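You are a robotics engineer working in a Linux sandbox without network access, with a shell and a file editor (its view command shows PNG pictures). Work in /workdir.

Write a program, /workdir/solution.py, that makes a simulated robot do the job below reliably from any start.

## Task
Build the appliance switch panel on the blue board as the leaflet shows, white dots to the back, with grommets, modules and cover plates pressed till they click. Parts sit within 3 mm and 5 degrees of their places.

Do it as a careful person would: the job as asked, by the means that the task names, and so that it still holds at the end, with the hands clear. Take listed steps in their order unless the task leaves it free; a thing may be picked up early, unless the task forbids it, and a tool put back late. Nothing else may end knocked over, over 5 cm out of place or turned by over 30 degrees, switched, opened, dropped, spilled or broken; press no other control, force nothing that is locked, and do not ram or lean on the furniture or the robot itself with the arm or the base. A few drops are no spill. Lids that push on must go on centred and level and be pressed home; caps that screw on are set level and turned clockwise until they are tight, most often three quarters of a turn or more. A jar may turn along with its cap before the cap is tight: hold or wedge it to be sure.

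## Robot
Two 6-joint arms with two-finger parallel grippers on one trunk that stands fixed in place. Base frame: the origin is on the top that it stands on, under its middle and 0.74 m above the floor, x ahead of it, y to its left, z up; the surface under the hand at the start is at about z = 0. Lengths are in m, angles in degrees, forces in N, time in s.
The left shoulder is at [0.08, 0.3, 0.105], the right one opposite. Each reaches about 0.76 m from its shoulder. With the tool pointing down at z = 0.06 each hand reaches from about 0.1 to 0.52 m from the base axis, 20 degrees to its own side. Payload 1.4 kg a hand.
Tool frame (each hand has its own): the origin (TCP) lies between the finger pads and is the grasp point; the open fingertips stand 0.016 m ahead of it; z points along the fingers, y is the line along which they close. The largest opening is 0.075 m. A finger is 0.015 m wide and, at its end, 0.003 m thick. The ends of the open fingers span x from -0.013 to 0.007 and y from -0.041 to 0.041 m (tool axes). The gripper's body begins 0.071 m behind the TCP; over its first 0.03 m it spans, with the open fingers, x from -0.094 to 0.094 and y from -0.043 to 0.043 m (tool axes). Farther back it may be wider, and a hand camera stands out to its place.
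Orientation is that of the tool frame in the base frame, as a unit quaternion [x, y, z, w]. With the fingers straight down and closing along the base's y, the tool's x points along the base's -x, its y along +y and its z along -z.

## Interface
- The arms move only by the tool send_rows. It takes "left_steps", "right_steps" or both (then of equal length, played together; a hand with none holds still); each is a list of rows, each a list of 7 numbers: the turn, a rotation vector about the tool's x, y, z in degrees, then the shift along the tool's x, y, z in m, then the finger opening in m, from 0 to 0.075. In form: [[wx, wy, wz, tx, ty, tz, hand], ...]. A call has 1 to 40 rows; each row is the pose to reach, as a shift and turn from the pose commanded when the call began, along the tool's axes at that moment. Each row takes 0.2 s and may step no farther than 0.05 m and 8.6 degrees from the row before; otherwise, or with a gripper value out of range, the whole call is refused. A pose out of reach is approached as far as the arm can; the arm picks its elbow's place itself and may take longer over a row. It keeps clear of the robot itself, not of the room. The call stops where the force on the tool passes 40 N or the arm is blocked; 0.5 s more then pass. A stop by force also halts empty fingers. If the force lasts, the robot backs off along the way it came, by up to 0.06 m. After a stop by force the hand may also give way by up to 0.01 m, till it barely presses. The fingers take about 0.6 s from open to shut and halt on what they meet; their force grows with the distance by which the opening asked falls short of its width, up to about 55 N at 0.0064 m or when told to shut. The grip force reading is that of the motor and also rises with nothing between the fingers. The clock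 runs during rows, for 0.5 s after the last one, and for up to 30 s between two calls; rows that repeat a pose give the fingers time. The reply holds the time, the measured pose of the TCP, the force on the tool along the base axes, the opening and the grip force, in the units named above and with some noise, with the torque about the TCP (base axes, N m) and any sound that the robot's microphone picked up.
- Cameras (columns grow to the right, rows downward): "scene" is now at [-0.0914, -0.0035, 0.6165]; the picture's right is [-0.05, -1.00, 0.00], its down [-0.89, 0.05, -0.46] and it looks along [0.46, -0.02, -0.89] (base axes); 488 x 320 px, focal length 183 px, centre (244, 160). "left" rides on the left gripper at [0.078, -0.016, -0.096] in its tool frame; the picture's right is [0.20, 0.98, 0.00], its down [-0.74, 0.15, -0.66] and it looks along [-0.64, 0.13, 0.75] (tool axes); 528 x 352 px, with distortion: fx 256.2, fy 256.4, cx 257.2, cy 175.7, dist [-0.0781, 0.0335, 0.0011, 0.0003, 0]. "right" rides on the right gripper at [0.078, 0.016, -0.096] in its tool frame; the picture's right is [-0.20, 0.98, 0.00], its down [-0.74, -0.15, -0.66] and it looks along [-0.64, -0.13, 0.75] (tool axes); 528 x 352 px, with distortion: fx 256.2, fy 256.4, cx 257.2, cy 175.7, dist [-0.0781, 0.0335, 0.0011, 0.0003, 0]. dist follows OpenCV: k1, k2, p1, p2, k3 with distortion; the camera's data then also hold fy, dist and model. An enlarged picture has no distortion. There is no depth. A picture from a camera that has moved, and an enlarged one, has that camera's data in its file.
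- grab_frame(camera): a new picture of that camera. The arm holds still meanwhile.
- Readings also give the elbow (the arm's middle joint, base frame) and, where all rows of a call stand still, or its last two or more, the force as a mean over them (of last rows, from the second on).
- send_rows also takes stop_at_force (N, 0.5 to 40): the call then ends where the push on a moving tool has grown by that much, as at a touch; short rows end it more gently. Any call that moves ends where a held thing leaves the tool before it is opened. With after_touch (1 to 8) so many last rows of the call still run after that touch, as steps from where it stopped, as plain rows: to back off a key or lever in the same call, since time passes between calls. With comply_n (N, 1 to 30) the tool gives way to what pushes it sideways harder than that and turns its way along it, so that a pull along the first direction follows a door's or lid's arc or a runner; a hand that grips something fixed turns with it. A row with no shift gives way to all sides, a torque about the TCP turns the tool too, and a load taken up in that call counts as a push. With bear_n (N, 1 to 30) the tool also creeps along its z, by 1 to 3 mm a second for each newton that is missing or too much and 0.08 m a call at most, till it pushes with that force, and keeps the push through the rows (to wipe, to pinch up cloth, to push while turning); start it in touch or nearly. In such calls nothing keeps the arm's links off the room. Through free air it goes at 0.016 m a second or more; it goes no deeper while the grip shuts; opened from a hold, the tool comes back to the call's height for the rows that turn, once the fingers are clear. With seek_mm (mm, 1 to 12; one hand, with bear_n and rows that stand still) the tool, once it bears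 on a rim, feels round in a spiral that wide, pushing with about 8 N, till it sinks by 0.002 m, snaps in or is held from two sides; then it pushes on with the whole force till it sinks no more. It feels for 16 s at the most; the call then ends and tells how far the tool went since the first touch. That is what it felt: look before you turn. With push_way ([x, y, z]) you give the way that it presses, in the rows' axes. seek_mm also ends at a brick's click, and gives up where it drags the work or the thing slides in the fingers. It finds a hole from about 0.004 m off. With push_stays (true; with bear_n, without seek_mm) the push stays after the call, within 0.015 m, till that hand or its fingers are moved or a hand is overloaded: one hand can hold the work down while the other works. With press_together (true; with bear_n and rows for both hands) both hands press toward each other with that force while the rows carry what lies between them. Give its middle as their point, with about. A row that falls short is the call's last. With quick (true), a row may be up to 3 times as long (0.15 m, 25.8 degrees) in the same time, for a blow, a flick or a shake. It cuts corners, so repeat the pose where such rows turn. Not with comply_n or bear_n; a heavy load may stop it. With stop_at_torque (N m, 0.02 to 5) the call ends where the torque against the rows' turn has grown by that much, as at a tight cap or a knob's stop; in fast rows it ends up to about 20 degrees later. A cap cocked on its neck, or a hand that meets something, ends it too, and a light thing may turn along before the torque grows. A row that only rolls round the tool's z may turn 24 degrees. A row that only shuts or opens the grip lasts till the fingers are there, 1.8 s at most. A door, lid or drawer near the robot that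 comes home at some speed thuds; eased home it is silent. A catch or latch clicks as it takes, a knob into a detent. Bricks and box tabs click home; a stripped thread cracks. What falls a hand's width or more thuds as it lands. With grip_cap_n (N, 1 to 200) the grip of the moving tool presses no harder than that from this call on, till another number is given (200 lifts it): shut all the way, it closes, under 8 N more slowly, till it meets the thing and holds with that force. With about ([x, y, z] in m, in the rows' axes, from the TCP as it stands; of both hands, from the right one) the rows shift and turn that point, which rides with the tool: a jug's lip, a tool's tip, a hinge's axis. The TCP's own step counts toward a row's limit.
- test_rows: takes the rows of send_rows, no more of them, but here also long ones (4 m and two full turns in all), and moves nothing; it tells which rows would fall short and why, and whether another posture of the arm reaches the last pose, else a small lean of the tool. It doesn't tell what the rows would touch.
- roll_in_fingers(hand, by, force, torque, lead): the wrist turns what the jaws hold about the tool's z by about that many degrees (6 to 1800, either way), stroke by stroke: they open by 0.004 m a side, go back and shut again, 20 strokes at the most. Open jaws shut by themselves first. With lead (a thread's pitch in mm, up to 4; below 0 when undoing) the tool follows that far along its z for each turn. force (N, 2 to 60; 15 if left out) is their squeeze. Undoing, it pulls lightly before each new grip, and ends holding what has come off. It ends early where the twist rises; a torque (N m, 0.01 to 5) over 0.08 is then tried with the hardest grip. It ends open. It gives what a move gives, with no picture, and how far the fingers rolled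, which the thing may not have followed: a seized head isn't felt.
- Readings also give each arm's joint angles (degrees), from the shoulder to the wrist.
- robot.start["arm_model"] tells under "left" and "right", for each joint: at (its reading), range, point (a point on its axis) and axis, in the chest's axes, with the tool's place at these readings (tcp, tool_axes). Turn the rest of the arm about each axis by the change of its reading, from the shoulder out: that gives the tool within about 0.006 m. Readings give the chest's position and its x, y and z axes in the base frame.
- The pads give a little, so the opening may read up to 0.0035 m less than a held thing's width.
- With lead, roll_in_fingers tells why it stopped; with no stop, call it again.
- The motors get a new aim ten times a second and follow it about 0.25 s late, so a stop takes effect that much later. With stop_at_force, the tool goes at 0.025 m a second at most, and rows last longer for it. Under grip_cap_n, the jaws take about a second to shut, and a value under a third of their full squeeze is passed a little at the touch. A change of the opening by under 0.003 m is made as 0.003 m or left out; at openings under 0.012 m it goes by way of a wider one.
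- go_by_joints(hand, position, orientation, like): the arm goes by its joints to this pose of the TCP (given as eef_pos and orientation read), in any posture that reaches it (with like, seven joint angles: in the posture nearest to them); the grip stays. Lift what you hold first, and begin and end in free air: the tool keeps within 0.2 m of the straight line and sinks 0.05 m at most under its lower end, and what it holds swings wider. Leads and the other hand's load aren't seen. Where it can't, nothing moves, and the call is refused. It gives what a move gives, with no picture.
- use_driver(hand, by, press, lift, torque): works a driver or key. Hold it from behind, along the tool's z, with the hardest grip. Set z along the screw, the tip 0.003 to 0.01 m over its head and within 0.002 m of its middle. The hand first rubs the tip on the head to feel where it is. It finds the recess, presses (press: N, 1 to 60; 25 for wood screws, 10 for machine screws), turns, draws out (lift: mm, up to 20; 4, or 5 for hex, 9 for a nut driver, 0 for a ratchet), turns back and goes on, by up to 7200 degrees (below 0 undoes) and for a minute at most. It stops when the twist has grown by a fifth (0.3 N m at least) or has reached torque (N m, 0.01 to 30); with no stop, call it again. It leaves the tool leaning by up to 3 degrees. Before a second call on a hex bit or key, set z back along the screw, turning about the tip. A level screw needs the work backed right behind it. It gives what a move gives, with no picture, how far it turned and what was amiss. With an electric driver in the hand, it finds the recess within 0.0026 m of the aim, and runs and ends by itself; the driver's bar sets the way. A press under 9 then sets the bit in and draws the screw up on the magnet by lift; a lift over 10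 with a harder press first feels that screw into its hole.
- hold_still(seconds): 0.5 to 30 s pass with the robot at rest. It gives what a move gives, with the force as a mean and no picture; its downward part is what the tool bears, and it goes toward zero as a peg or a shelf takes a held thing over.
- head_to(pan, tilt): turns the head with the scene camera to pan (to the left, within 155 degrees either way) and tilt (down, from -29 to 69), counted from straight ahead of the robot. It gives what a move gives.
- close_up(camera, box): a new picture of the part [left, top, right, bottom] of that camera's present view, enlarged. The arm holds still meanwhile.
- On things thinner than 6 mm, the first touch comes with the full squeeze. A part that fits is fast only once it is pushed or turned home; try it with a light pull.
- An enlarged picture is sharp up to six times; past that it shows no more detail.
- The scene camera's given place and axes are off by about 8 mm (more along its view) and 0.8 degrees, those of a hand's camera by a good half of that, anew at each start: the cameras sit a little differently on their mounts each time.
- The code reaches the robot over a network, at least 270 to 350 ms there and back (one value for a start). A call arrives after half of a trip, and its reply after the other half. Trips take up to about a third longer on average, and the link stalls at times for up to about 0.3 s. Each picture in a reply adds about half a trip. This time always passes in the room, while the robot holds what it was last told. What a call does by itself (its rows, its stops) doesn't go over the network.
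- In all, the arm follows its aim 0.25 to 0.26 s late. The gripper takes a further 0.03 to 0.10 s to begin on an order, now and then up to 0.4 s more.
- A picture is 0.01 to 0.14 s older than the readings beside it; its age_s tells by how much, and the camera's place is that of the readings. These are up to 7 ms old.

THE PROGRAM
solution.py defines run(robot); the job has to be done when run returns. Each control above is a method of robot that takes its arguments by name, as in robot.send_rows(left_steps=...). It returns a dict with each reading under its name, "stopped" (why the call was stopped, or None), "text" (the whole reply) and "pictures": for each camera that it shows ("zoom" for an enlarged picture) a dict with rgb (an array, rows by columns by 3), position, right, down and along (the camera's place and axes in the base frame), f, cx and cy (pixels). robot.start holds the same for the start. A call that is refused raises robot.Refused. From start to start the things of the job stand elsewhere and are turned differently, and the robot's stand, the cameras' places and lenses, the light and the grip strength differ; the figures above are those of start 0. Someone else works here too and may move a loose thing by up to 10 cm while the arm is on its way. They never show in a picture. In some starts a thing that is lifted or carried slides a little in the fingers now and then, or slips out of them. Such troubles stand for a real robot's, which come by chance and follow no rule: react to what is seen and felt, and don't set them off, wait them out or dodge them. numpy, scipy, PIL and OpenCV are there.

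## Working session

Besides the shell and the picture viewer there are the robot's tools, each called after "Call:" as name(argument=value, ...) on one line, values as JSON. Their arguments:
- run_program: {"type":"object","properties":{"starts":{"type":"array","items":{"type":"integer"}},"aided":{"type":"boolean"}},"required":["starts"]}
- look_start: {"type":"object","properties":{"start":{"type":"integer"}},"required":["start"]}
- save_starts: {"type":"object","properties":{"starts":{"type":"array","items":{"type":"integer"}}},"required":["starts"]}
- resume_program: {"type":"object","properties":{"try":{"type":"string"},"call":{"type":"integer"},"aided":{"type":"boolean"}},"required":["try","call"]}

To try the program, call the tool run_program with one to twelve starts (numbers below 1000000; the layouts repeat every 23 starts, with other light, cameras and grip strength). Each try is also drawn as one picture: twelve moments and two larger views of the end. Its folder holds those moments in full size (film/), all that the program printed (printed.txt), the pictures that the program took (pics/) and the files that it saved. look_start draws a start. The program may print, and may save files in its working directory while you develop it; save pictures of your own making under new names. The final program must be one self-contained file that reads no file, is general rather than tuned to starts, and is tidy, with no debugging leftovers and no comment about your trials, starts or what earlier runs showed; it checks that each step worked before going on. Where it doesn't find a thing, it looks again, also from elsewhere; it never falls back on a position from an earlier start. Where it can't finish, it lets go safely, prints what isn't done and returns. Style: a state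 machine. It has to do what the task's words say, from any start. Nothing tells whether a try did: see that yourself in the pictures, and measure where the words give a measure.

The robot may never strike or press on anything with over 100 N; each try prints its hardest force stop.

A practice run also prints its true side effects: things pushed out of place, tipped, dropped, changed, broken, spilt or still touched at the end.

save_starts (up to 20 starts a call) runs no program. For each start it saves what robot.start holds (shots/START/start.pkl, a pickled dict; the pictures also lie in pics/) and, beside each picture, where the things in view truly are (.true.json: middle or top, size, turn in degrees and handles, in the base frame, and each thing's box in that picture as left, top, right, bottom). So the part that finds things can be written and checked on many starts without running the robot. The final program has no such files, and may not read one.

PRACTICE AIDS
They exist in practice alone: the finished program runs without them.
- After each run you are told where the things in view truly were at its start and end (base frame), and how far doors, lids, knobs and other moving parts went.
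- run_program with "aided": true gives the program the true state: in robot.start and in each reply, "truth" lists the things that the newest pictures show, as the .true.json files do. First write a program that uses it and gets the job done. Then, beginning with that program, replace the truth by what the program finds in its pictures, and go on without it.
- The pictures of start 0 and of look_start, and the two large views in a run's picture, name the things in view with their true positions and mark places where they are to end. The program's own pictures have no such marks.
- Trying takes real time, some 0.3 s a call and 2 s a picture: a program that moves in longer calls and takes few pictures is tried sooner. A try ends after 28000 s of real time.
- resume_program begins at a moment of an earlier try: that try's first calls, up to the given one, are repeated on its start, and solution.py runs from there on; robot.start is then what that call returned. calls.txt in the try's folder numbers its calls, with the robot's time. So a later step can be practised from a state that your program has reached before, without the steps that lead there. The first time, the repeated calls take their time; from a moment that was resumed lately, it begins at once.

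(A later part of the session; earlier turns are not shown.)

```bash
cd /workdir && cat src/30_vision.py src/40_belief.py
```

```text
# ---------------------------------------------------------------- vision

Match = namedtuple('Match', 'pose twist cov support share')
GUESSES = np.random.default_rng(0).normal(size=(3000, 6)) * np.linspace(0, 1.4, 3000)[:, None] ** 0.5


class View:
    """An undistorted picture. Poses are in the camera's axes here."""

    def __init__(self, picture):
        self.rgb = picture['rgb']
        self.focal = picture['f']
        self.centre = np.array([picture['cx'], picture['cy']]) - 0.5
        self.size = np.array(self.rgb.shape[1::-1])
        self.image = cv2.GaussianBlur(16 * np.sqrt(self.rgb.astype(np.float32) + 8), (0, 0), 0.7)

    def project(self, points):
        return self.centre + self.focal * points[..., :2] / np.maximum(points[..., 2:], 1)

    def shows(self, points, scene):
        """Which points lie in the picture, with none of the scene's (shape, pose) before them."""
        pixels = self.project(points)
        seen = ((pixels > 3) & (pixels < self.size - 4)).all(1) & (points[:, 2] > 20)
        for shape, pose in scene:
            outline = self.project(apply(pose, shape.corners))
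            near = seen & ((pixels > outline.min(0)) & (pixels < outline.max(0))).all(1)
            if near.any():
                back = inv(pose)
                seen[near] = ~shape.hides(apply(back, points[near]), back[:3, 3])
        return seen

    def samples(self, shape, pose, scene):
        """Points on the edges in sight, the edges' normals in the picture, and the share that is in sight."""
        ends = apply(pose, shape.edges)
        gap = max(4.0, 1.2 * self.focal / max(pose[2, 3], 50))
        length = norm(self.project(ends[:, 1]) - self.project(ends[:, 0]), axis=1)
        count = np.floor(np.minimum(length / gap, 200) + np.arange(len(ends)) * 0.618 % 1).astype(int)
        edge = np.repeat(np.arange(len(ends)), count)
        along = (np.arange(len(edge)) - np.repeat(np.cumsum(count) - count, count) + 0.5) / count[edge]
        direction = ends[edge, 1] - ends[edge, 0]
        points = ends[edge, 0] + direction * along[:, None]
        back = inv(pose)
        facing = ~shape.hides(apply(back, points), back[:3, 3])
        points, direction = points[facing], direction[facing]
        seen = self.shows(points, scene)
        tangent = self.project(points + 1e-3 * direction) - self.project(points)
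        tangent /= norm(tangent, axis=1, keepdims=True) + 1e-12
        return points[seen], (tangent[:, ::-1] * (-1, 1))[seen], seen.sum() / max(len(seen), 1)

    def slopes(self, points, normals, pose):
        """How far each edge point moves along its normal, in pixels, with a twist of the thing."""
        depth = points[:, 2:]
        push = np.c_[normals, -(normals * points[:, :2] / depth).sum(1)] * self.focal / depth @ pose[:3, :3]
        return np.c_[np.cross(apply(inv(pose), points), push), push]

    def contrast(self, points, normals, reach):
        """The offsets along each normal, in half pixels, and the picture's contrast across it there."""
        offsets = np.arange(-2 * reach - 2, 2 * reach + 3) / 2
        profile = 0
        for aside in (-1.5, 0, 1.5):
            middle = self.project(points) + aside * normals[:, ::-1] * (1, -1)
            grid = (middle[:, None] + offsets[:, None] * normals[:, None]).astype(np.float32)
            profile = profile + cv2.remap(self.image, grid, None, cv2.INTER_CUBIC, borderMode=cv2.BORDER_REPLICATE)
        return offsets[1:-1], np.sqrt(((profile[:, 2:] - profile[:, :-2]) ** 2).mean(2)) / 3

    def edges(self, points, normals, reach):
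        """The offsets of the contrast's peaks along each normal, and how clear each is (0 to 1)."""
        offsets, contrast = self.contrast(points, normals, reach)
        left, middle, right = contrast[:, :-2], contrast[:, 1:-1], contrast[:, 2:]
        peak = (middle > left) & (middle >= right)
        fine = 0.25 * (left - right) / np.minimum(left + right - 2 * middle, -1e-6)
        return offsets[1:-1] + fine * peak, peak * middle ** 2 / (middle ** 2 + 3)

    def guess(self, shape, pose, cov, scene):
        """The pose within this uncertainty whose edges fall best on the picture's."""
        points, normals, _ = self.samples(shape, pose, scene)
        if len(points) < 12:
            return pose
        some = slice(None, None, len(points) // 250 + 1)
        twists = GUESSES @ np.linalg.cholesky(cov).T
        moves = self.slopes(points[some], normals[some], pose) @ twists.T
        reach = int(min(3 * moves.std() + 4, 80))
        _, clear = self.edges(points[some], normals[some], reach)
        blur = max(2.0, 0.4 * moves.std())
        clear = cv2.dilate(clear.astype(np.float32), np.ones((1, int(blur) | 1), np.uint8))
        clear = np.pad(cv2.GaussianBlur(clear, (0, 1), blur / 2), ((0, 0), (1, 1)))
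        index = np.clip(np.rint(2 * moves).astype(int) + 2 * reach + 1, 0, clear.shape[1] - 1)
        score = np.take_along_axis(clear, index, 1).mean(0) - 0.004 * (GUESSES ** 2).sum(1)
        return pose @ from_twist(twists[score.argmax()])

    def match(self, shape, expected, cov, scene):
        """Fits the shape's edges to the picture, near the expected pose.

        Gives the pose, what the edges alone say (a twist from that pose and its
        covariance), how well the picture supports them and the share of them in sight.
        """
        cov = cov + np.diag(spread(0.1, 0.1, 0.15, 0.15) ** 2)
        pose = self.guess(shape, expected, cov, scene)
        for width in (1.2, 0.8, 0.5, 0.35):
            points, normals, share = self.samples(shape, pose, scene)
            if len(points) < 12:
                return Match(pose, None, None, 0.0, 0.0)
            width = max(width * self.focal / points[:, 2].mean(), 0.7)
            offsets, clear = self.edges(points, normals, int(3 * width + 2))
            slopes = self.slopes(points, normals, pose)
            prior = to_twist(inv(pose) @ expected)
            twist = np.zeros(6)
            for _ in range(4):
                weight = clear * np.exp(-0.5 * ((offsets - (slopes @ twist)[:, None]) / width) ** 2)
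                support = weight.max(1).mean()
                weight /= (weight.sum(1, keepdims=True) + 0.15) * 4 * width ** 2
                info = slopes.T @ (slopes * weight.sum(1, keepdims=True))
                pull = slopes.T @ (weight * offsets).sum(1)
                twist = np.linalg.solve(info + inv(cov), pull + np.linalg.solve(cov, prior))
            pose = pose @ from_twist(twist)
        alone = inv(info + np.diag(spread(30, 30, 50, 50) ** -2))
        return Match(pose, alone @ (pull - info @ twist), alone, support, share)

    def pixels(self, points):
        x, y = np.clip(np.rint(self.project(points)).astype(int), 0, self.size - 1).T
        return y, x

    def colour(self, points):
        return np.median(self.rgb[self.pixels(points)], 0)

    def plain(self, points):
        """Whether these points are all of about one colour."""
        colours = self.image[self.pixels(points)]
        return np.percentile(norm(colours - np.median(colours, 0), axis=1), 75) < 9

    def tint(self, kind, pose, scene):
        """Which of its colours a thing of this kind has at this pose, if any; the mat round it is the measure."""
        scene = [(kind.shape, pose), *scene]
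        around = circle(2, 0) * np.r_[1.4 * kind.shape.extent + 10, 0]
        patch, mat = (points[self.shows(points, scene)] for points in (apply(pose, kind.patch), apply(pose, around)))
        if min(len(patch), len(mat)) < 4:
            return None
        ratio = self.colour(patch) / (self.colour(mat) + 1)
        light, glare = (grid.reshape(-1, 1) for grid in np.meshgrid(np.arange(0.7, 1.5, 0.05), np.arange(0, 0.75, 0.05)))
        misfits = [(norm(light * COLOURS[name] + glare - ratio, axis=1) + 0.1 * glare[:, 0]).min() for name in kind.colours]
        return kind.colours[np.argmin(misfits)] if min(misfits) < 0.16 else None

    def spot(self, camera, kind, area):
        """Poses on the table, within the area, at which the picture shows something like this kind's face."""
        edges = kind.face.edges
        radius = norm(edges[..., :2], axis=2).max()
        cell, pitch, least = (1.25, 10, 0.45) if kind.shape.small else (2.5, 4, 0.35)
        plane = inv(camera) @ shift(*area[0], edges[0, 0, 2]) @ np.diag([cell, cell, 1, 1])
        lens = np.array([[self.focal, 0, self.centre[0]], [0, self.focal, self.centre[1]], [0, 0, 1]])
        size = tuple(((area[1] - area[0]) / cell).astype(int).tolist())
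        flat = cv2.warpPerspective(self.image, lens @ plane[:3, [0, 1, 3]], size, borderValue=[np.nan] * 3,
                                   flags=cv2.INTER_LINEAR | cv2.WARP_INVERSE_MAP)
        gx, gy = (np.nan_to_num(cv2.Sobel(flat, cv2.CV_32F, *order, scale=1 / 8)) for order in ((1, 0), (0, 1)))
        power = (gx * gx + gy * gy).sum(2) + 25
        field = [cv2.GaussianBlur(part.sum(2) / power, (0, 0), 0.7) for part in (gx * gx - gy * gy, 2 * gx * gy)]

        pairs = [(a + (b - a) * t, b - a) for a, b in edges for t in np.arange(0.5, norm(b - a)) / norm(b - a)]
        points, ways = (np.array(column) @ (1, 1j, 0) for column in zip(*pairs))
        half = int(radius / cell) + 2
        yaws = np.arange(0, 1 if kind is GROMMET else 180, pitch)
        best, turned = np.zeros_like(power), np.zeros_like(power)
        for yaw in yaws:
            spun = np.exp(1j * yaw * DEG)
            cells = np.rint(points * spun / cell + half * (1 + 1j))
            kernel = np.zeros((2 * half + 1,) * 2, complex)
            np.add.at(kernel, (cells.imag.astype(int), cells.real.astype(int)), -(ways * spun / np.abs(ways)) ** 2 / len(ways))
            score = cv2.filter2D(field[0], -1, kernel.real) + cv2.filter2D(field[1], -1, kernel.imag)
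            turned[score > best] = yaw
            best = np.maximum(best, score)
        peaks = np.argwhere((best == cv2.dilate(best, np.ones((15, 15), np.uint8))) & (best > least))
        peaks = sorted(peaks.tolist(), key=lambda peak: -best[tuple(peak)])
        return [inv(camera) @ shift(*(area[0] + cell * np.array([column, row]))) @ turn(z=turned[row, column] - 180)
                for row, column in peaks[:30]]
# ---------------------------------------------------------------- belief

class Belief:
    """A Kalman filter over all uncertain poses and arm errors."""

    def __init__(self):
        self.cov = np.zeros((0, 0))
        self.owners = []

    def add(self, deviations, correct):
        """Takes on new unknowns; correct(change) is called with each change of them."""
        slot = slice(len(self.cov), len(self.cov) + len(deviations))
        self.cov = np.pad(self.cov, (0, len(deviations)))
        self.owners.append((slot, correct))
        self.loosen(slot, deviations)
        return slot

    def loosen(self, slot, deviations):
        self.cov[slot, slot] += np.diag(deviations ** 2)

    def fade(self, slot, deviations, keep=0.0):
        """Forgets all but a share of what is known of these unknowns."""
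        self.cov[slot, :] *= keep
        self.cov[:, slot] *= keep
        self.loosen(slot, deviations * np.sqrt(1 - keep ** 2))

    def update(self, slopes, surprise, noise):
        gain = self.cov @ slopes.T @ inv(slopes @ self.cov @ slopes.T + noise)
        self.cov -= gain @ slopes @ self.cov
        self.cov = (self.cov + self.cov.T) / 2
        change = gain @ surprise
        for slot, correct in self.owners:
            correct(change[slot])


class Body:
    """Something at an uncertain offset from its parent; with no parent, from the base frame."""

    def __init__(self, belief, parent, offset, deviations):
        self.belief, self.parent, self.offset = belief, parent, offset
        self.slot = belief.add(deviations, self.correct)

    def correct(self, twist):
        self.offset = self.offset @ from_twist(twist)

    def attach(self, parent, offset, deviations):
        self.parent, self.offset = parent, offset
        self.belief.fade(self.slot, deviations)

    @property
    def pose(self):
        return self.offset if self.parent is None else self.parent.pose @ self.offset

    def slopes(self):
        """The twist of this body for a change in each of the filter's unknowns."""
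        if self.parent is None:
            slopes = np.zeros((6, len(self.belief.cov)))
        else:
            slopes = adjoint(inv(self.offset)) @ self.parent.slopes()
        slopes[:, self.slot] += np.eye(6)
        return slopes

    def seen_from(self, camera):
        """Its pose in the camera's axes, that pose's slopes and its covariance."""
        pose = inv(camera.pose) @ self.pose
        slopes = self.slopes() - adjoint(inv(pose)) @ camera.slopes()
        return pose, slopes, slopes @ self.belief.cov @ slopes.T

    def observe(self, camera, match):
        pose, slopes, _ = self.seen_from(camera)
        surprise = to_twist(inv(pose) @ match.pose) + match.twist
        self.belief.update(slopes, surprise, match.cov + np.diag(spread(0.15, 0.1, 0.1, 0.1) ** 2))
```

```bash
cd /workdir && cat src/50_arm.py src/60_world.py
```

```text
# ---------------------------------------------------------------- arm

JOINTS = [0, 1, 3, 4, 5, 6]
PLAY = 0.12 * DEG           # how far the first joint trails its reading
WOBBLE = spread(0.12, 0.12, 0.5, 0.5)
STIFFNESS = 1e3 * np.array([80, 88, 84, 15, 14, 12])        # of the joints, in N mm a radian
WIDE_OPEN = 75.0
PICTURE = (528, 352)


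class Setback(Exception):
    """A step didn't work out; the job has to look and choose anew."""


def camera_reading(picture):
    axes = Rotation.from_matrix(np.c_[picture['right'], picture['down'], picture['along']])
    return frame(axes.as_matrix(), 1e3 * np.asarray(picture['position']))


class Linkage:
    """An arm's kinematics as read, and as they truly are with the errors learnt so far."""

    def __init__(self, start, side, belief):
        model, chest = start['arm_model'][side], np.array(start['chest position'])
        self.zero = np.radians(model['at'])[JOINTS]
        self.limits = np.radians(model['range'])[JOINTS]
        self.axes = np.array(model['axis'])[JOINTS]
        self.axes /= norm(self.axes, axis=1, keepdims=True)
        self.points = 1e3 * (np.array(model['point'])[JOINTS] + chest)
        self.base = self.points[0] * (1, 1, 0)
        self.home = frame(Rotation.from_matrix(np.transpose(model['tool_axes'])).as_matrix(), 1e3 * (model['tcp'] + chest))
        self.errors = np.zeros((4, 6))      # joint offsets, sag for each mm of lever, base twist, tool twist
        deviations = np.r_[[1.5 * DEG] * 6, [0.003 * DEG] * 6, spread(0.7, 0.3, 4, 4), spread(0.7, 0.7, 2, 2)]
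        self.belief, self.slot = belief, belief.add(deviations, self.correct)
        self.joints = self.zero
        self.play = np.zeros(6)

    def correct(self, change):
        self.errors += change.reshape(4, 6)

    def as_read(self, joints):
        """The tool's pose, and its twist for a turn of each joint."""
        pose, axes, points = np.eye(4), [], []
        for axis, point, angle in zip(self.axes, self.points, joints - self.zero):
            axes.append(pose[:3, :3] @ axis)
            points.append(apply(pose, point))
            turned = rotation(axis * angle)
            pose = pose @ frame(turned, point - turned @ point)
        pose = pose @ self.home
        return pose, np.c_[axes @ pose[:3, :3], np.cross(axes, pose[:3, 3] - points) @ pose[:3, :3]].T

    def levers(self, joints):
        """The lever of the hand's weight about each joint."""
        pose, slopes = self.as_read(joints)
        return -pose[2, :3] @ (slopes[3:] + np.cross(slopes[:3].T, (0, 0, -100)).T)

    def truly(self, joints):
        offsets, sag, base, tool = self.errors
        pose, slopes = self.as_read(joints + offsets + sag * self.levers(joints))
        return shift(*self.base) @ from_twist(base) @ shift(*-self.base) @ pose @ from_twist(tool), slopes

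    @property
    def pose(self):
        return self.truly(self.joints - self.play)[0]

    def slopes(self):
        pose, by_joint = self.truly(self.joints)
        slopes = np.zeros((6, len(self.belief.cov)))
        by_base = adjoint(inv(pose) @ shift(*self.base))
        slopes[:, self.slot] = np.c_[by_joint, by_joint * self.levers(self.joints), by_base, np.eye(6)]
        return slopes

    @staticmethod
    def invert(model, goal, joints):
        for _ in range(16):
            pose, slopes = model(joints)
            error = to_twist(inv(pose) @ goal)
            if np.abs(error * (100, 100, 100, 1, 1, 1)).max() < 0.01:
                return joints
            step = np.linalg.lstsq(slopes, error, rcond=None)[0]
            joints = joints + step * min(1, 0.5 / np.abs(step).max())
        return None

    def solve(self, goal, margin=3):
        """The joint readings that put the tool at this pose, or None if it is out of reach."""
        offset = goal[:3, 3] - self.base
        bearing = np.arctan2(offset[1], offset[0]) / DEG
        roll = (bearing - heading(goal)) % 360 - 180
        joints = self.invert(self.truly, goal, np.radians([bearing, 15, 90, 60, 90, roll]))
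        if joints is not None and (np.abs(joints - self.limits.mean(1)) < np.ptp(self.limits, axis=1) / 2 - margin * DEG).all():
            return joints
        return None

    def solve_leaning(self, goal):
        """As solve, with the fingers leaning outward as far as the reach demands."""
        axis = np.cross(goal[:3, 3] - self.base, (0, 0, 1))
        tips = apply(goal, np.array([0, 0, FINGERTIP]))
        for lean in (0, 1, 2, 3, 4, 6, 8, 10, 13, 16, 20, 25, 30, 36, 43):
            joints = self.solve(shift(*tips) @ frame(rotation(axis / norm(axis) * lean * DEG)) @ shift(*-tips) @ goal)
            if joints is not None:
                return joints
        return None


class Arm:
    """One arm with its gripper and camera."""

    def __init__(self, robot, side, belief):
        self.robot, self.side, self.belief = robot, side, belief
        self.linkage = Linkage(robot.start, side, belief)
        self.hand = Body(belief, self.linkage, np.eye(4), WOBBLE)
        self.reply = robot.start
        self.aim = self.reading
        self.linkage.joints = self.linkage.invert(self.linkage.as_read, self.aim, self.linkage.zero)
        self.mount = inv(self.aim) @ camera_reading(robot.start['pictures'][side])
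        self.camera = Body(belief, self.hand, self.mount, spread(0.6, 0.6, 5, 5))
        self.lens = View(robot.start['pictures'][side])
        self.asked = WIDE_OPEN
        self.sounds = []

    @property
    def reading(self):
        axes = Rotation.from_quat(self.reply[self.side + '_orientation']).as_matrix()
        return frame(axes, 1e3 * np.array(self.reply[self.side + '_eef_pos']))

    @property
    def opening(self):
        return 1e3 * self.reply[self.side + '_opening']

    @property
    def joints(self):
        return self.linkage.joints

    def note(self, reading):
        """Takes in a new reading of the tool's pose."""
        linkage = self.linkage
        joints = linkage.invert(linkage.as_read, reading, np.radians(self.reply[self.side + '_joint angles'])[JOINTS])
        moved = joints - linkage.joints
        linkage.joints = joints
        linkage.play[0] = np.clip(linkage.play[0] + moved[0], -PLAY, PLAY)
        keep = np.exp(-np.abs(moved).max() / (6 * DEG))
        self.hand.offset = from_twist(keep * to_twist(self.hand.offset))
        self.belief.fade(self.hand.slot, WOBBLE, keep)

    def rows(self, poses):
        twists = [to_twist(inv(self.aim) @ pose) for pose in poses]
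        return {self.side + '_steps': [np.r_[twist[:3] / DEG, twist[3:] / 1e3, self.asked / 1e3].tolist() for twist in twists]}

    def send(self, poses, **options):
        """Runs through these poses, as read. True if nothing stopped it."""
        for first in range(0, len(poses), 40):
            batch = poses[first:first + 40]
            self.reply = self.robot.send_rows(**self.rows(batch), **options)
            self.note(self.reading)
            self.sounds += re.findall(r'snap|click|pop|thud', str(self.reply.get('heard')))
            if self.reply['stopped'] or 'out of reach' in self.reply['text']:
                self.aim = self.reading
                return False
            self.aim = batch[-1]
        return True

    @property
    def lead(self):
        """How far the joints' command is ahead of them."""
        return self.linkage.invert(self.linkage.as_read, self.aim, self.joints) - self.joints

    def command(self, path, pace):
        """Commands these joint angles one after the other, by at most pace mm a row."""
        limits = self.linkage.limits + (0.5 * DEG, -0.5 * DEG)
        poses = []
        for start, end in itertools.pairwise([self.joints + self.lead, *np.clip(path, *limits.T)]):
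            for count in itertools.count(1):
                leg = [self.linkage.as_read(joints)[0] for joints in np.linspace(start, end, count + 1)]
                if all((np.array(apart(*pair)) < (pace, 8)).all() for pair in itertools.pairwise(leg)):
                    break
            poses += leg[1:]
        return self.send(poses)

    def follow(self, path, pace=35.0):
        """Goes through these joint readings; the command keeps its lead over the arm."""
        return self.command(np.array(path) + self.lead + self.linkage.play, pace)

    def push(self, force, point, lead):
        """Stays where it is and pushes straight down on a point; lead is the one it has in free air."""
        pose, slopes = self.linkage.truly(self.joints)
        down = -force * pose[2, :3]
        torques = slopes.T @ np.r_[np.cross(apply(inv(pose), point), down), down]
        return self.command([self.joints + lead + torques / STIFFNESS] * 3, pace=4)

    def move(self, goal, pace=6.0):
        """Takes the hand straight to a pose nearby."""
        start, ahead = self.hand.pose, inv(self.hand.offset)
        twist = to_twist(inv(start) @ goal)
        count = max(int(max(norm(twist[3:]) / pace, norm(twist[:3]) / (4 * DEG))) + 1, 3)
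        path = [self.joints]
        for share in np.arange(1, count + 1) / count:
            path.append(self.linkage.invert(self.linkage.truly, start @ from_twist(share * twist) @ ahead, path[-1]))
            if path[-1] is None:
                raise Setback('the hand cannot reach its place')
        return self.follow(path[1:])

    def attainable(self, goal):
        """This pose of the hand, leaning as far as the reach demands."""
        joints = self.linkage.solve_leaning(goal @ inv(self.hand.offset))
        if joints is None:
            raise Setback('the hand cannot reach its place')
        return self.linkage.truly(joints)[0] @ self.hand.offset

    def grip(self, opening, **options):
        self.asked = min(opening, WIDE_OPEN)
        return self.send([self.aim] * 2, **options)

    def snap(self, points=None):
        """A picture, enlarged to show these points if any are given."""
        size = np.array(PICTURE)
        middle, zoom = size / 2, 1
        if points is not None:
            pixels = np.clip(self.lens.project(apply(inv(self.camera.pose), points)), 0, size)
            zoom = np.clip((size / (np.ptp(pixels, axis=0) + 24)).min(), 1, 4)
            middle = np.clip((pixels.min(0) + pixels.max(0)) / 2, size / zoom / 2, size - size / zoom / 2)
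        box = np.rint(np.r_[middle - size / zoom / 2, middle + size / zoom / 2]).astype(int).tolist()
        picture = self.robot.close_up(camera=self.side, box=box)['pictures']['zoom']
        self.note(camera_reading(picture) @ inv(self.mount))
        return View(picture)

    def calibrate(self):
        """Finds where the camera sits on the hand, from the open fingers in its picture."""
        self.grip(WIDE_OPEN)
        fingers = hand_shape(round(self.opening, 1))
        view = self.snap(apply(self.hand.pose, fingers.edges.reshape(-1, 3)))
        for _ in range(2):
            pose, _, cov = self.hand.seen_from(self.camera)
            match = view.match(fingers, pose, cov, [])
            if match.support < 0.6:
                return False
            self.hand.observe(self.camera, match)
        return True
# ---------------------------------------------------------------- world

AREA = np.array([[50.0, -640.0], [600.0, 240.0]])       # the part of the table that is searched
SUPPORT = 0.5           # the least support at which a thing counts as seen
ON_TABLE = spread(0.2, 20, 40, 0.3)
NUDGED = spread(0, 6, 5, 0)


class Thing(Body):
    """The board or a part. It rides on the table, the hand or the board."""

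    def __init__(self, belief, kind, colour):
        super().__init__(belief, None, np.eye(4), np.zeros(6))
        self.kind, self.colour = kind, colour
        self.seen = False       # it has a pose, if only an old one
        self.found = False      # it was there at the last look

    def __str__(self):
        return f'{self.colour} {self.kind.name}'

    @property
    def corners(self):
        return apply(self.pose, self.kind.shape.corners)


class World:
    """Finds the things with the arm's camera and keeps track of them."""

    def __init__(self, belief, arm):
        self.belief, self.arm = belief, arm
        self.board = Thing(belief, BOARD, 'slate')
        self.stand = Thing(belief, STAND, 'white')
        self.things = [self.board, self.stand] + [Thing(belief, step.kind, step.colour) for step in LEAFLET]

    def scene(self, but=None):
        """All that may hide a thing from the camera."""
        back = inv(self.arm.camera.pose)
        things = [(thing.kind.shape, back @ thing.pose) for thing in self.things if thing.found and thing is not but]
        return [(hand_shape(round(self.arm.opening)), inv(self.arm.camera.offset)), *things]

    def fit(self, view, thing, slack=np.zeros(6)):
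        pose, _, cov = thing.seen_from(self.arm.camera)
        return view.match(thing.kind.shape, pose, cov + np.diag(slack ** 2), self.scene(thing))

    def track(self, view, thing, slack=NUDGED):
        """Corrects a thing's pose from a picture. False if it isn't within the slack of where it was."""
        match, wider = self.fit(view, thing), self.fit(view, thing, slack)
        moved = wider.support > match.support + 0.05
        if max(match.support, wider.support * moved) < SUPPORT:
            return False
        if moved:
            self.belief.loosen(thing.slot, slack)
        thing.observe(self.arm.camera, wider if moved else match)
        return True

    def look(self, thing, slack=NUDGED):
        return self.track(self.arm.snap(thing.corners), thing, slack)

    def review(self, view):
        """Checks that the loose things in this picture are still where they were."""
        for thing in self.things:
            if thing.found and thing.parent is None and thing is not self.stand:
                match = self.fit(view, thing)
                if match.share > 0.8 and match.support < 0.6:
                    thing.found = self.look(thing)
                elif match.share > 0.5 and match.support > 0.6:
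                    thing.observe(self.arm.camera, match)

    def discover(self):
        """Looks for the missing things from where the arm stands."""
        view = self.arm.snap()
        self.review(view)
        for kind in KINDS:
            if self.missing(kind):
                for pose in view.spot(self.arm.camera.pose, kind, AREA):
                    if self.missing(kind) and not self.taken(kind, pose):
                        self.identify(view, kind, pose)
            if self.board.found and not self.stand.found:
                self.find_stand(view)

    def find_stand(self, view):
        """Looks for the leaflet behind the board, so that the hand can keep off it."""
        back, cov = inv(self.arm.camera.pose), np.diag(spread(0.5, 4, 14, 2) ** 2)
        x, y = self.board.pose[:2, 3]
        seeds = [shift(x + ahead, y + aside) @ turn(z=-90) for ahead in range(140, 320, 25) for aside in range(-160, 121, 28)]
        matches = [view.match(STAND.shape, back @ seed, cov, self.scene()) for seed in seeds]
        match = max(matches, key=lambda match: match.support * (match.share > 0.3))
        if match.support > SUPPORT and match.share > 0.3:
            self.adopt(self.stand, match)

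    def adopt(self, thing, match):
        """Takes a match for a thing that stands on the table."""
        place = self.arm.camera.pose @ match.pose
        thing.attach(None, shift(*place[:2, 3]) @ turn(z=heading(place)), ON_TABLE)
        thing.observe(self.arm.camera, match._replace(cov=match.cov + np.diag(spread(1, 0.3, 2, 2) ** 2) * (thing is self.stand)))
        thing.seen = thing.found = True

    def missing(self, kind=None):
        return [thing for thing in self.things if not thing.found and (kind is None or thing.kind is kind)]

    def taken(self, kind, pose):
        """Whether something known already explains what the camera shows there."""
        eye = self.arm.camera.pose[:3, 3]
        top = apply(self.arm.camera.pose @ pose, np.array([0, 0, kind.top]))
        for thing in self.things:
            if thing.found and thing.parent is None and thing is not self.stand:
                ray = apply(inv(thing.pose), np.linspace(top, top + 0.1 * (eye - top), 8))
                if (np.abs(ray[:, :2]) < thing.kind.shape.extent + 5).all(1).any():
                    return True
        return False

    def identify(self, view, kind, pose):
        """Takes a closer look at what may be a missing thing."""
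        arm, scene = self.arm, self.scene()
        cov = np.diag(spread(2.5, 4, 1.5, 1.5) ** 2)
        cov[3:, 3:] += np.outer(inv(pose)[:3, 3], inv(pose)[:3, 3]) * 0.03 ** 2
        colours = [thing.colour for thing in self.missing(kind)]
        if view.tint(kind, pose, scene) not in colours or view.match(kind.shape, pose, cov, scene).support < 0.4:
            return
        view = arm.snap(apply(arm.camera.pose @ pose, 1.2 * kind.shape.corners))
        match = view.match(kind.shape, pose, cov, scene)
        if kind is SWITCH:
            whiteness = [view.colour(apply(match.pose @ turn(z=yaw), DOT)).min() for yaw in (0, 180)]
            if max(whiteness) < 1.25 * min(whiteness):
                return
            match = view.match(kind.shape, match.pose @ turn(z=180 * np.argmax(whiteness)), cov / 4, scene)
        colour, place = view.tint(kind, match.pose, scene), arm.camera.pose @ match.pose
        sure = match.support > 0.55 and view.plain(apply(match.pose, kind.patch)) if kind.shape.small else match.support > 0.47
        if sure and match.share > 0.75 and colour in colours:
            thing = min((thing for thing in self.missing(kind) if thing.colour == colour),
                        key=lambda thing: apart(thing.pose, place)[0])
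            self.adopt(thing, match)
```

```bash
cd /workdir && cat src/70_planner.py src/80_job.py
```

```text
# ---------------------------------------------------------------- planner

# hold: the tool's pose in the part's axes; opening: of the fingers before and after;
# goal: the part's pose on the board, or on the table if it is only put down for a better hold.
Plan = namedtuple('Plan', 'hold width opening goal on_board')
HOVER = 22.0            # how high over its hold the hand takes its last look
LEANS = (0, 6, 12, 18, 24, 30, 36, -10, -20, -30)
POST = Shape().solid(circle(84, 0), circle(84, 700))
ARM_FOOT = Shape().solid(circle(84, 0), circle(84, 130))


def hold(kind, side, lean, along=0.0):
    """The tool's pose in a part's axes. At side 0 the camera is on its right; the hand leans that way."""
    tips = shift(along, 0, kind.grip + 6 * abs(np.sin(lean * DEG)))
    return tips @ turn(z=side) @ turn(x=180) @ turn(y=-lean) @ shift(z=-FINGERTIP)


def holds(kind):
    """The ways to hold a part of this kind, with its width between the fingers, the best first."""
    sides = range(0, 360, 30) if kind is GROMMET else (0, 180, 270, 90) if kind.shape.small else (0, 180)
    ways = itertools.product(sides, LEANS, (0,) if kind.shape.small else (0, 25, 50))
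    for side, lean, along in sorted(ways, key=lambda way: abs(way[1]) + 0.6 * way[2] + 20 * (way[0] % 180 == 90)):
        yield hold(kind, side, lean, along), kind.waist[0 if side % 180 else 1]


def outline(shape, z):
    """Points all round a shape, at this height."""
    corners = rectangle(*2 * shape.extent, z)
    return np.concatenate([np.linspace(corners[i - 1], corners[i], 10) for i in range(4)])


def backed(tool, distance):
    return tool @ shift(z=-distance)


class Planner:
    """Chooses holds and routes that the arm can reach and that keep clear of things."""

    def __init__(self, arm, world):
        self.arm, self.world = arm, world

    def obstacles(self, but=None):
        fixed = [(POST, np.eye(4)), (ARM_FOOT, shift(*self.arm.linkage.base))]
        things = [(thing.kind.shape, thing.pose) for thing in self.world.things if thing.seen and thing is not but]
        return [(shape, inv(pose)) for shape, pose in fixed + things]

    @staticmethod
    def clearance(pose, spheres, obstacles):
        points, radii = apply(pose, spheres[:, :3]), spheres[:, 3]
        gap = (points[:, 2] - radii).min() + 3
        for shape, back in obstacles:
            local = apply(back, points)
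            near = (np.abs(local[:, :2]).max(1) - radii < shape.extent.max() + 20)
            if near.any():
                gap = min(gap, (shape.distance(local[near]) - radii[near]).min())
        return gap

    def reaches(self, tool, before, opening, obstacles, room):
        """Whether the hand can come straight to this pose from the one before, with this much room."""
        if any(self.arm.linkage.solve(pose, margin=4) is None for pose in (before, tool)):
            return False
        spheres = hand_spheres(opening, self.arm.camera.offset)
        return all(self.clearance(tool + share * (before - tool), spheres, obstacles) > room for share in np.linspace(0, 1.5, 6))

    def takes(self, kind, pose, obstacles):
        """The holds, widths and openings with which a part can be taken from this pose."""
        for room, spare in ((3, 12), (1.2, 7)):
            for grasp, width in holds(kind):
                if self.reaches(pose @ grasp, backed(pose @ grasp, HOVER), width + spare, obstacles, room):
                    yield grasp, width, width + spare

    def direct(self, kind, pose, seat, obstacles):
        """A plan that takes a part from this pose to its seat on the board, or None."""
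        seats = [seat @ turn(z=yaw) for yaw in range(0, 360, 30)] if kind is GROMMET else [seat]
        for grasp, width, opening in self.takes(kind, pose, obstacles):
            for goal in sorted(seats, key=lambda goal: abs(heading(goal @ grasp))):
                tool = self.world.board.pose @ goal @ grasp
                if self.reaches(tool, raised(tool, kind.entry - kind.seat + 6), width + 3, obstacles, 0.2):
                    return Plan(grasp, width, opening, goal, True)
        return None

    def free_places(self, part, obstacles):
        """Poses on the table with room round them, the nearest first."""
        kind = part.kind
        rim = np.insert(outline(kind.shape, 15), 3, 0, axis=1)
        spots = [part.pose[:2, 3]] + [np.array([x, y]) for x in range(180, 470, 30) for y in range(-480, 130, 30)]
        for x, y in sorted(spots, key=lambda spot: norm(spot - part.pose[:2, 3])):
            bearing = np.arctan2(y - self.arm.linkage.base[1], x - self.arm.linkage.base[0]) / DEG
            for yaw in (bearing - 90, bearing - 70, bearing - 110, -90):
                pose = shift(x, y) @ turn(z=yaw)
                if self.clearance(pose, rim, obstacles) > 12:
                    yield pose

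    def plan(self, part, seat):
        kind, obstacles = part.kind, self.obstacles(part)
        plan = self.direct(kind, part.pose, seat, obstacles)
        if plan is not None:
            return plan
        takes = list(itertools.islice(self.takes(kind, part.pose, obstacles), 6))
        for pose in itertools.islice(self.free_places(part, obstacles), 120):
            for grasp, width, opening in takes:
                if self.reaches(pose @ grasp, raised(pose @ grasp, 10), opening, obstacles, 3):
                    if self.direct(kind, pose, seat, obstacles) is not None:
                        return Plan(grasp, width, opening, pose, False)
                    break
        return None

    def route(self, goal, load=None):
        """Joint readings that lead up, across and down to this pose of the hand, or to these readings."""
        arm, linkage = self.arm, self.arm.linkage
        spheres, obstacles = hand_spheres(arm.opening, arm.camera.offset), self.obstacles(load)
        if load is not None:
            rim = apply(load.offset, outline(load.kind.shape, 0))
            spheres = np.r_[spheres, np.c_[rim, np.zeros(len(rim))]]
        rises = np.arange(0, 161, 16)
        ups = [arm.joints] + [linkage.solve_leaning(raised(arm.hand.pose, rise)) for rise in rises[1:]]
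        downs = [goal] if goal.ndim == 1 else [linkage.solve_leaning(raised(goal, rise)) for rise in rises]
        ups, downs = (list(itertools.takewhile(lambda joints: joints is not None, leg)) for leg in (ups, downs))
        for i, j in sorted(itertools.product(range(len(ups)), range(len(downs))), key=lambda pair: norm(pair)):
            count = int(np.abs(ups[i] - downs[j]).max() / (2.5 * DEG)) + 3
            across = np.linspace(ups[i], downs[j], count)
            across = across[np.argsort(np.arange(-1, count - 1) * 0.618 % 1)]
            if all(self.clearance(linkage.truly(joints)[0], spheres, obstacles) > 14 for joints in across):
                return ups[1:i + 1] + downs[j::-1]
        raise Setback('there is no free way')
# ---------------------------------------------------------------- job

# Joint readings, in degrees, from which the hand camera looks down on the table.
LOOKOUTS = np.radians([(0, -10, 100, 70, 60, 90), (30, -10, 100, 70, 60, 90), (30, 15, 65, 80, 60, 90),
                       (-15, 5, 80, 78, 60, 90), (-40, -10, 100, 70, 60, 90), (-65, -20, 105, 80, 60, 90),
                       (-15, -25, 110, 85, 120, -90), (15, 5, 80, 78, 120, -90)])
PARKED = np.radians((-50, -30, 110, 75, 90, 0))
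IN_HAND = spread(1.5, 2, 1.2, 1)
SEATED = spread(0.4, 0.7, 0.6, 0.4)


class State(Enum):
    PREPARE = auto()
    SEARCH = auto()
    CHOOSE = auto()
    APPROACH = auto()
    GRASP = auto()
    CARRY = auto()
    SET_DOWN = auto()
    INSERT = auto()
    PRESS = auto()
    RELEASE = auto()
    FINISH = auto()
    END = auto()


class Job:
    """The state machine. Each state is a method that gives the next state."""

    def __init__(self, robot):
        self.belief = Belief()
        self.arm = Arm(robot, 'right', self.belief)
        self.idle_arm = Arm(robot, 'left', Belief())
        self.world = World(self.belief, self.arm)
        self.planner = Planner(self.arm, self.world)
        self.board = self.world.board
        self.fitted = []        # the parts of the steps that are done
        self.part = self.plan = None

    def run(self):
        state = State.PREPARE
        while state is not State.END:
            state = getattr(self, state.name.lower())()

    @property
    def step(self):
        return LEAFLET[len(self.fitted)]

    def prepare(self):
        for arm, posture in ((self.idle_arm, PARKED), (self.arm, LOOKOUTS[0])):
            arm.follow([np.r_[arm.joints[0], posture[1:]], posture])
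        self.arm.calibrate()
        return State.SEARCH

    def search(self):
        self.arm.grip(0)
        for lookout in LOOKOUTS:
            self.arm.follow([lookout])
            self.world.discover()
            if not self.world.missing():
                break
        return State.CHOOSE

    def choose(self):
        if len(self.fitted) == len(LEAFLET):
            return State.FINISH
        step = self.step
        parts = [thing for thing in self.world.things if thing.found and thing.parent is None
                 and thing.kind is step.kind and thing.colour == step.colour]
        for self.part in sorted(parts, key=lambda part: norm(part.pose[:3, 3] - self.arm.linkage.base)):
            self.plan = self.planner.plan(self.part, seat_of(step))
            if self.plan is not None:
                return State.APPROACH
        return State.FINISH

    def approach(self):
        arm, part, plan = self.arm, self.part, self.plan
        path = self.planner.route(backed(part.pose @ plan.hold, HOVER + 10))
        arm.asked = plan.opening
        arm.follow(path)
        for distance in (HOVER, 0):
            for _ in range(4):
                if not self.world.look(part):
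                    raise Setback(f'the {part} is gone')
                goal = backed(part.pose @ plan.hold, distance)
                error = to_twist(inv(arm.hand.pose) @ goal)
                if (np.abs(error) < spread(1.5, 1.5, 1.5 if distance else 1, 4 if distance else 0.8)).all():
                    break
                arm.move(goal)
        return State.GRASP

    def grasp(self):
        arm, part = self.arm, self.part
        arm.grip(0, grip_cap_n=25 if part.kind is GROMMET else 200)
        offset = inv(arm.hand.pose) @ part.pose
        part.attach(arm.hand, shift(y=-offset[1, 3]) @ offset, IN_HAND)
        arm.move(arm.attainable(backed(arm.hand.pose, 12)))
        self.world.look(part, IN_HAND * 2)
        return State.CARRY

    def target(self):
        """Where the part in hand is to end."""
        if not self.plan.on_board:
            return self.plan.goal
        if self.host is self.board:
            return self.board.pose @ self.plan.goal
        return self.host.pose @ inv(seat_of(LEAFLET[self.fitted.index(self.host)])) @ self.plan.goal

    @property
    def host(self):
        """What the part of this step fits into."""
        step = self.step
        for done, part in zip(LEAFLET[len(self.fitted) - 1::-1], self.fitted[::-1]):
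            if done.y == step.y and (done.kind is YOKE or done.kind is FUSE and step.kind is CARRIER and done.x == step.x):
                return part
        return self.board

    def hand_at(self, height):
        """The hand's pose that holds the part this high over its target."""
        return self.arm.attainable(raised(self.target(), height) @ inv(self.part.offset))

    def carry(self):
        kind = self.part.kind
        height = kind.hover - kind.seat if self.plan.on_board else 12
        self.arm.follow(self.planner.route(self.hand_at(height), self.part), pace=20)
        return State.INSERT if self.plan.on_board else State.SET_DOWN

    def set_down(self):
        arm, part = self.arm, self.part
        for height in (4, -0.5):
            arm.move(self.hand_at(height))
        arm.grip(self.plan.opening)
        part.attach(None, shift(*part.pose[:2, 3]) @ turn(z=heading(part.pose)), spread(0.2, 3, 2, 0.3))
        arm.move(arm.attainable(backed(arm.hand.pose, HOVER)))
        return State.CHOOSE

    def watch(self):
        """Looks at the part in hand and at its place, and gives its pose in the axes of that place."""
        part, world = self.part, self.world
        around = apply(self.target(), rectangle(*2 * part.kind.shape.extent + 40, part.kind.entry - part.kind.seat))
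        view = self.arm.snap(np.r_[part.corners, around])
        self.seen = [world.track(view, self.board), self.host is self.board or world.track(view, self.host, SEATED), world.track(view, part, IN_HAND * 2)]
        return to_twist(inv(self.target()) @ part.pose)

    def insert(self):
        kind, arm = self.part.kind, self.arm
        entry = kind.entry - kind.seat
        self.belief.loosen(self.board.slot, spread(0.05, 0.3, 0.7, 0.1))
        self.belief.loosen(self.part.slot, IN_HAND / 4)
        self.watch()
        for height, room in ((entry + 12, 2), (entry + 3, 0.9)):
            for _ in range(6):
                arm.move(self.hand_at(height), pace=4)
                error = self.watch()
                if np.abs(error[3:5]).max() < room and abs(error[5] - height) < 2:
                    break
        self.lead = arm.lead
        for height in np.linspace(entry - 3, 0, int(entry / 7) + 1):
            arm.move(self.hand_at(height), pace=2)
            error = self.watch()
        return State.PRESS

    def press(self):
        arm = self.arm
        arm.sounds.clear()
        for force in (6, 10, 15, 20, 25, 30, 35) if self.part.kind.clicks else (4,):
            arm.push(force, self.part.pose[:3, 3], self.lead)
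            self.watch()
            if arm.sounds:
                break
        arm.push(0, self.part.pose[:3, 3], self.lead)
        self.watch()
        return State.RELEASE

    def release(self):
        arm, part = self.arm, self.part
        arm.grip(max(arm.opening + 1, self.plan.width) + 4)
        part.attach(self.board, inv(self.board.pose) @ self.target(), SEATED)
        arm.move(arm.attainable(raised(arm.hand.pose, max(BOX_RIM - part.kind.seat, 0) + 14)))
        self.fitted.append(part)
        return State.CHOOSE

    def finish(self):
        self.arm.follow(self.planner.route(LOOKOUTS[0]))
        return State.END


def seat_of(step):
    return shift(step.x, step.y, step.kind.seat)


def run(robot):
    Job(robot).run()
```

```bash
cd /workdir && cat dev/build.py dev/rec.py dev/trace.py dev/opt.py dev/brief.py dev/lg.py dev/ov.py dev/lay.py dev/sh.py; ls runs; ls runs/$(ls runs | tail -1)
```

```text
"""build.py [extra dev files...]: concatenates src/*.py (+ extras) into solution.py; always writes dev/core.py"""
import sys,glob
core='\n\n'.join(open(f).read() for f in sorted(glob.glob('/workdir/src/*.py')))
open('/workdir/dev/core.py','w').write(core)
open('/workdir/solution.py','w').write(core+''.join('\n\n'+open('/workdir/dev/'+f).read() for f in sys.argv[1:]))
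import pickle as _pk, time as _time, sys as _sys
np.set_printoptions(precision=2,suppress=True,linewidth=200)
_U=np.r_[[1/DEG]*3,[1]*3]
_FITS=[]; _REC=[]
def _name(shape):
    for k in KINDS+(STAND,):
        if k.shape is shape: return k.name
    return float(2*abs(shape.corners[0,1]))
_vi,_vm=View.__init__,View.match
def _init(s,p):
    _vi(s,p); s.index=len(_REC[0].log)-1 if _REC else -1
def _match(s,shape,pose,cov,scene):
    r=_vm(s,shape,pose,cov,scene); f=_sys._getframe(1)
    _FITS.append(dict(i=s.index,by=f.f_code.co_name+'<'+f.f_back.f_code.co_name,shape=_name(shape),pose=pose,cov=cov,scene=[(_name(a),b) for a,b in scene],r=tuple(r)))
    return r
View.__init__,View.match=_init,_match
class Rec:
    """records every call"""
    def __init__(s,robot): s._r=robot; s.start=robot.start; s.log=[]; s.Refused=robot.Refused; s.tag=''; _REC[:]=[s]; _FITS.clear()
    def __getattr__(s,n):
        def f(**k):
            r=getattr(s._r,n)(**k); s.log.append((n,k,r,s.tag))
            ex=[x for x in r.get('text','').split('\n') if x and not x.startswith(('left_','right_','chest','head','clock','left joints','right joints','stops so far'))]
            if ex and n not in('close_up','grab_frame','test_rows'): print('   >>',len(s.log)-1,n,' | '.join(ex)[:400])
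            return r
        return f
    def save(s): _pk.dump((s.start,s.log),open('log.pkl','wb')); _pk.dump(_FITS,open('fits.pkl','wb'))
def kind_of(n):
    for k,w in((BOARD,'mounting board'),(YOKE,'grid yoke'),(SWITCH,'switch module'),(CARRIER,'fuse carrier'),(FUSE,'fuse module'),(BLANK,'blank module'),(GROMMET,'cable grommet'),(COVER,'brass cover')):
        if w in n: return k
def all_truth(st,L):
    th={}
    for r in [st]+[l[2] for l in L]:
        for t in r.get('truth') or []:
            k=kind_of(t['name'])
            if k: th[(t['name'],tuple(t['centre'][:2]))]=(k,t['name'].split()[0],shift(t['centre'][0]*1e3,t['centre'][1]*1e3)@turn(z=t['yaw']))
    return list(th.values())
_STOP=globals().get('_STOP',17)
def _trace(J,robot):
    for st in State:
        n=st.name.lower()
        if hasattr(J,n):
            def w(f=getattr(J,n),n=n):
                robot.tag=n
                if n=='choose' and len(J.fitted)>=_STOP: return State.FINISH
                if n not in('choose',): print('[%d t%.0f] %s %s'%(len(robot.log),J.arm.reply['clock'],n,J.part if n in('approach','recover') else ''),
                    ('side %d lean %d board %s'%(heading(J.plan.hold),np.degrees(np.arccos(-J.plan.hold[2,2])),J.plan.on_board) if n=='approach' else 'open %.1f in hand %s'%(J.arm.opening,to_twist(inv(J.part.offset)@inv(J.plan.hold))*_U) if n=='carry' else ''))
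                r=f()
                if n=='search': print('missing',[str(t) for t in J.world.missing()],'stand',J.world.stand.pose[:3,3],heading(J.world.stand.pose),sorted([round(x['r'][3],2) for x in _FITS if x['shape']=='leaflet' and x['r'][4]>.3])[-12:])
                return r
            setattr(J,n,w)
    def watch(f=J.watch):
        e=f(); s=[x['r'][3] for x in _FITS if x['i']==len(robot.log)-1][::2]
        print('     %d'%(len(robot.log)-1),e*_U,'F',np.array(J.arm.reply['right_contact_force']),'lead',(J.arm.aim-J.arm.reading)[:3,3].round(1),np.array(s)); return e
    J.watch=watch
def run(robot):
    robot=Rec(robot)
    try:
        J=Job(robot); _trace(J,robot); J.run()
    finally: robot.save()
_STOP=17
"""brief.py run: one line per state"""
import sys,glob,re
d=sorted(glob.glob('/workdir/runs/'+(sys.argv[1] if sys.argv[1]!='last' else '')+'*'))[-1]; out=''; n=0; last=''
for l in open(d+'/printed.txt'):
    l=l.rstrip()
    if re.match(r'     \d+ \[',l): n+=1; last=l; continue
    if 'heard: snap' in l: out+=' SNAP@%s'%re.search(r'F \[.*?(-?[\d.]+) *\]',last).group(1) if last else ' SNAP'; continue
    if n: out+=' (%d)'%n; n=0
    if ' approach ' in l: out+='\n'
    out+=' '+re.sub(r' +',' ',re.sub(r'\[(\d+) t\d+\]',r'\1',l))[:200]
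print(out)
from dbg import *
st,L=load(rundir(sys.argv[1]).split('/')[-1]); a,b=map(int,sys.argv[2].split(':'))
for i in range(a,b):
    n,k,r,tag=L[i]
    if 'right_eef_pos' not in r: continue
    s=k.get('right_steps'); o={x:y for x,y in k.items() if 'steps' not in x and x!='push_way'}
    print(i,tag,n,len(s) if s else '',(np.array(s[-1])*([1]*3+[1e3]*4)).round(1) if s else '',o or '','t%.1f'%r['clock'],np.array(r['right_eef_pos'])*1e3,'F',np.array(r['right_contact_force']),'o%.1f'%(r['right_opening']*1e3),'g',r['right_grip_force'],r['stopped'] or '')
if len(sys.argv)>3: print(L[int(sys.argv[3])][2]['text'],L[int(sys.argv[3])][2].keys())
"""ov.py run cols scale idx... : overlays the last fit of each shape on these pictures"""
from dbg import *
F=fits(sys.argv[1]); ims=[]
for a in sys.argv[4:]:
    i,_,nm=a.partition('/'); G=[f for f in F if f['i']==int(i) and(not nm or f['shape']==nm)]; v=View(G[0]['pic']); im=None
    for f in {(f['shape'],tuple((f['pose'][:3,3]/12).round())):f for f in G}.values():
        im=draw(v,[(shape_of(f['shape']),f['r'].pose)],f['sc'],im=im); print(i,f['by'],f['shape'],'sup %.2f share %.2f'%(f['r'].support,f['r'].share),to_twist(inv(f['pose'])@f['r'].pose)*U)
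    cv2.putText(im,i,(4,40),0,1.4,(255,0,255),3); ims.append(im)
mont(ims,int(sys.argv[2]),float(sys.argv[3]))
from dbg import *
import json
from truth import kind_of
def layout(n):
    st=pickle.load(open(f'/workdir/shots/{n}/start.pkl','rb')); th={}
    for f in glob.glob(f'/workdir/shots/{n}/pics/*.true.json'):
        for t in json.load(open(f))['things']:
            k=kind_of(t['name'])
            if k: th[t['name'],tuple(t['centre'][:2])]=(k,t['name'].split()[0],shift(t['centre'][0]*1e3,t['centre'][1]*1e3)@turn(z=t['yaw']))
    class R: start=st
    B=Belief(); A=Arm(R,'right',B); W=World(B,A)
    for k,c,T in th.values():
        t=[t for t in W.missing(k) if t.colour==c or len(k.colours)==1][0]; t.attach(None,T,np.zeros(6)); t.seen=t.found=True
    return A,W
def descr(kind,G):
    return 's%d l%d a%d'%(round(heading(G))%360,round(np.arctan2(-G[:3,2]@np.r_[G[:2,0]/norm(G[:2,0]),0],-G[2,2])/DEG),round(apply(G,np.array([0,0,FINGERTIP]))[0]))
if __name__=='__main__':
  for n in map(int,sys.argv[1:]):
    A,W=layout(n); P=Planner(A,W); out=[]; t0=time.time()
    for s in LEAFLET:
        seat=shift(s.x,s.y,s.kind.seat); C=[t for t in W.things if t.found and t.parent is None and t.kind is s.kind and t.colour==s.colour]
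        if not C: continue
        t=min(C,key=lambda t:norm(t.pose[:2,3]-A.linkage.base[:2])); p=P.plan(t,seat); o=s.kind.name[:2]+':'
        if p and not p.on_board:
            o+='R(%s %dmm %d°) '%(descr(s.kind,p.hold),apart(t.pose,p.goal)[0],apart(t.pose,p.goal)[1]); t.attach(None,p.goal,np.zeros(6)); p=P.plan(t,seat)
        out.append(o+(descr(s.kind,p.hold) if p else 'NONE%s'%np.r_[t.pose[:2,3],heading(t.pose)].round())); t.attach(W.board,seat,np.zeros(6))
    print(n,'%.0fs'%(time.time()-t0),' | '.join(out).replace(' a0','').replace('s0 ',''),flush=True)
"""sh.py run cols scale [tags or indices or a:b] -> pics/m.png"""
import sys,pickle,glob,numpy as np,cv2
from PIL import Image
def load(d):
    d=sorted(glob.glob('/workdir/runs/*'))[-1] if d=='last' else '/workdir/runs/'+d
    return pickle.load(open(d+'/log.pkl','rb'))
def mont(ims,cols,k=1,out='m'):
    w,h=int(528*k),int(352*k); M=np.zeros((h*((len(ims)+cols-1)//cols),w*cols,3),np.uint8)
    for i,m in enumerate(ims): M[i//cols*h:][:h,i%cols*w:][:,:w]=cv2.resize(m,(w,h),interpolation=cv2.INTER_AREA if m.shape[1]>w else cv2.INTER_CUBIC)
    Image.fromarray(M).save(f'/workdir/pics/{out}.png')
if __name__=='__main__':
    st,L=load(sys.argv[1]); sel=sys.argv[4:]; ims=[]
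    for i,(n,k,r,tag) in enumerate(L):
        if n in('close_up','grab_frame') and(tag in sel or str(i) in sel or any(':' in s and int(s.split(':')[0])<=i<int(s.split(':')[1]) for s in sel)):
            m=list(r['pictures'].values())[0]['rgb'].copy(); cv2.putText(m,str(i),(4,22),0,.7,(255,0,255),2); ims.append(m)
    mont(ims,int(sys.argv[2]),float(sys.argv[3])); print(len(ims))
002_start1
003_start0
004_start19
005_start0
006_start0
007_start0
008_start0
009_start0
010_start0
011_start1
011_start13
011_start4
011_start9
012_start0
012_start4
013_start0
014_start0
015_start0
016_start2
016_start3
016_start5
016_start6
016_start7
016_start8
017_start2
017_start3
018_start3
018_start5
018_start7
019_start7
020_start7
021_start7
calls.txt
film
film.png
fits.pkl
log.pkl
pics
printed.txt
solution.py
```

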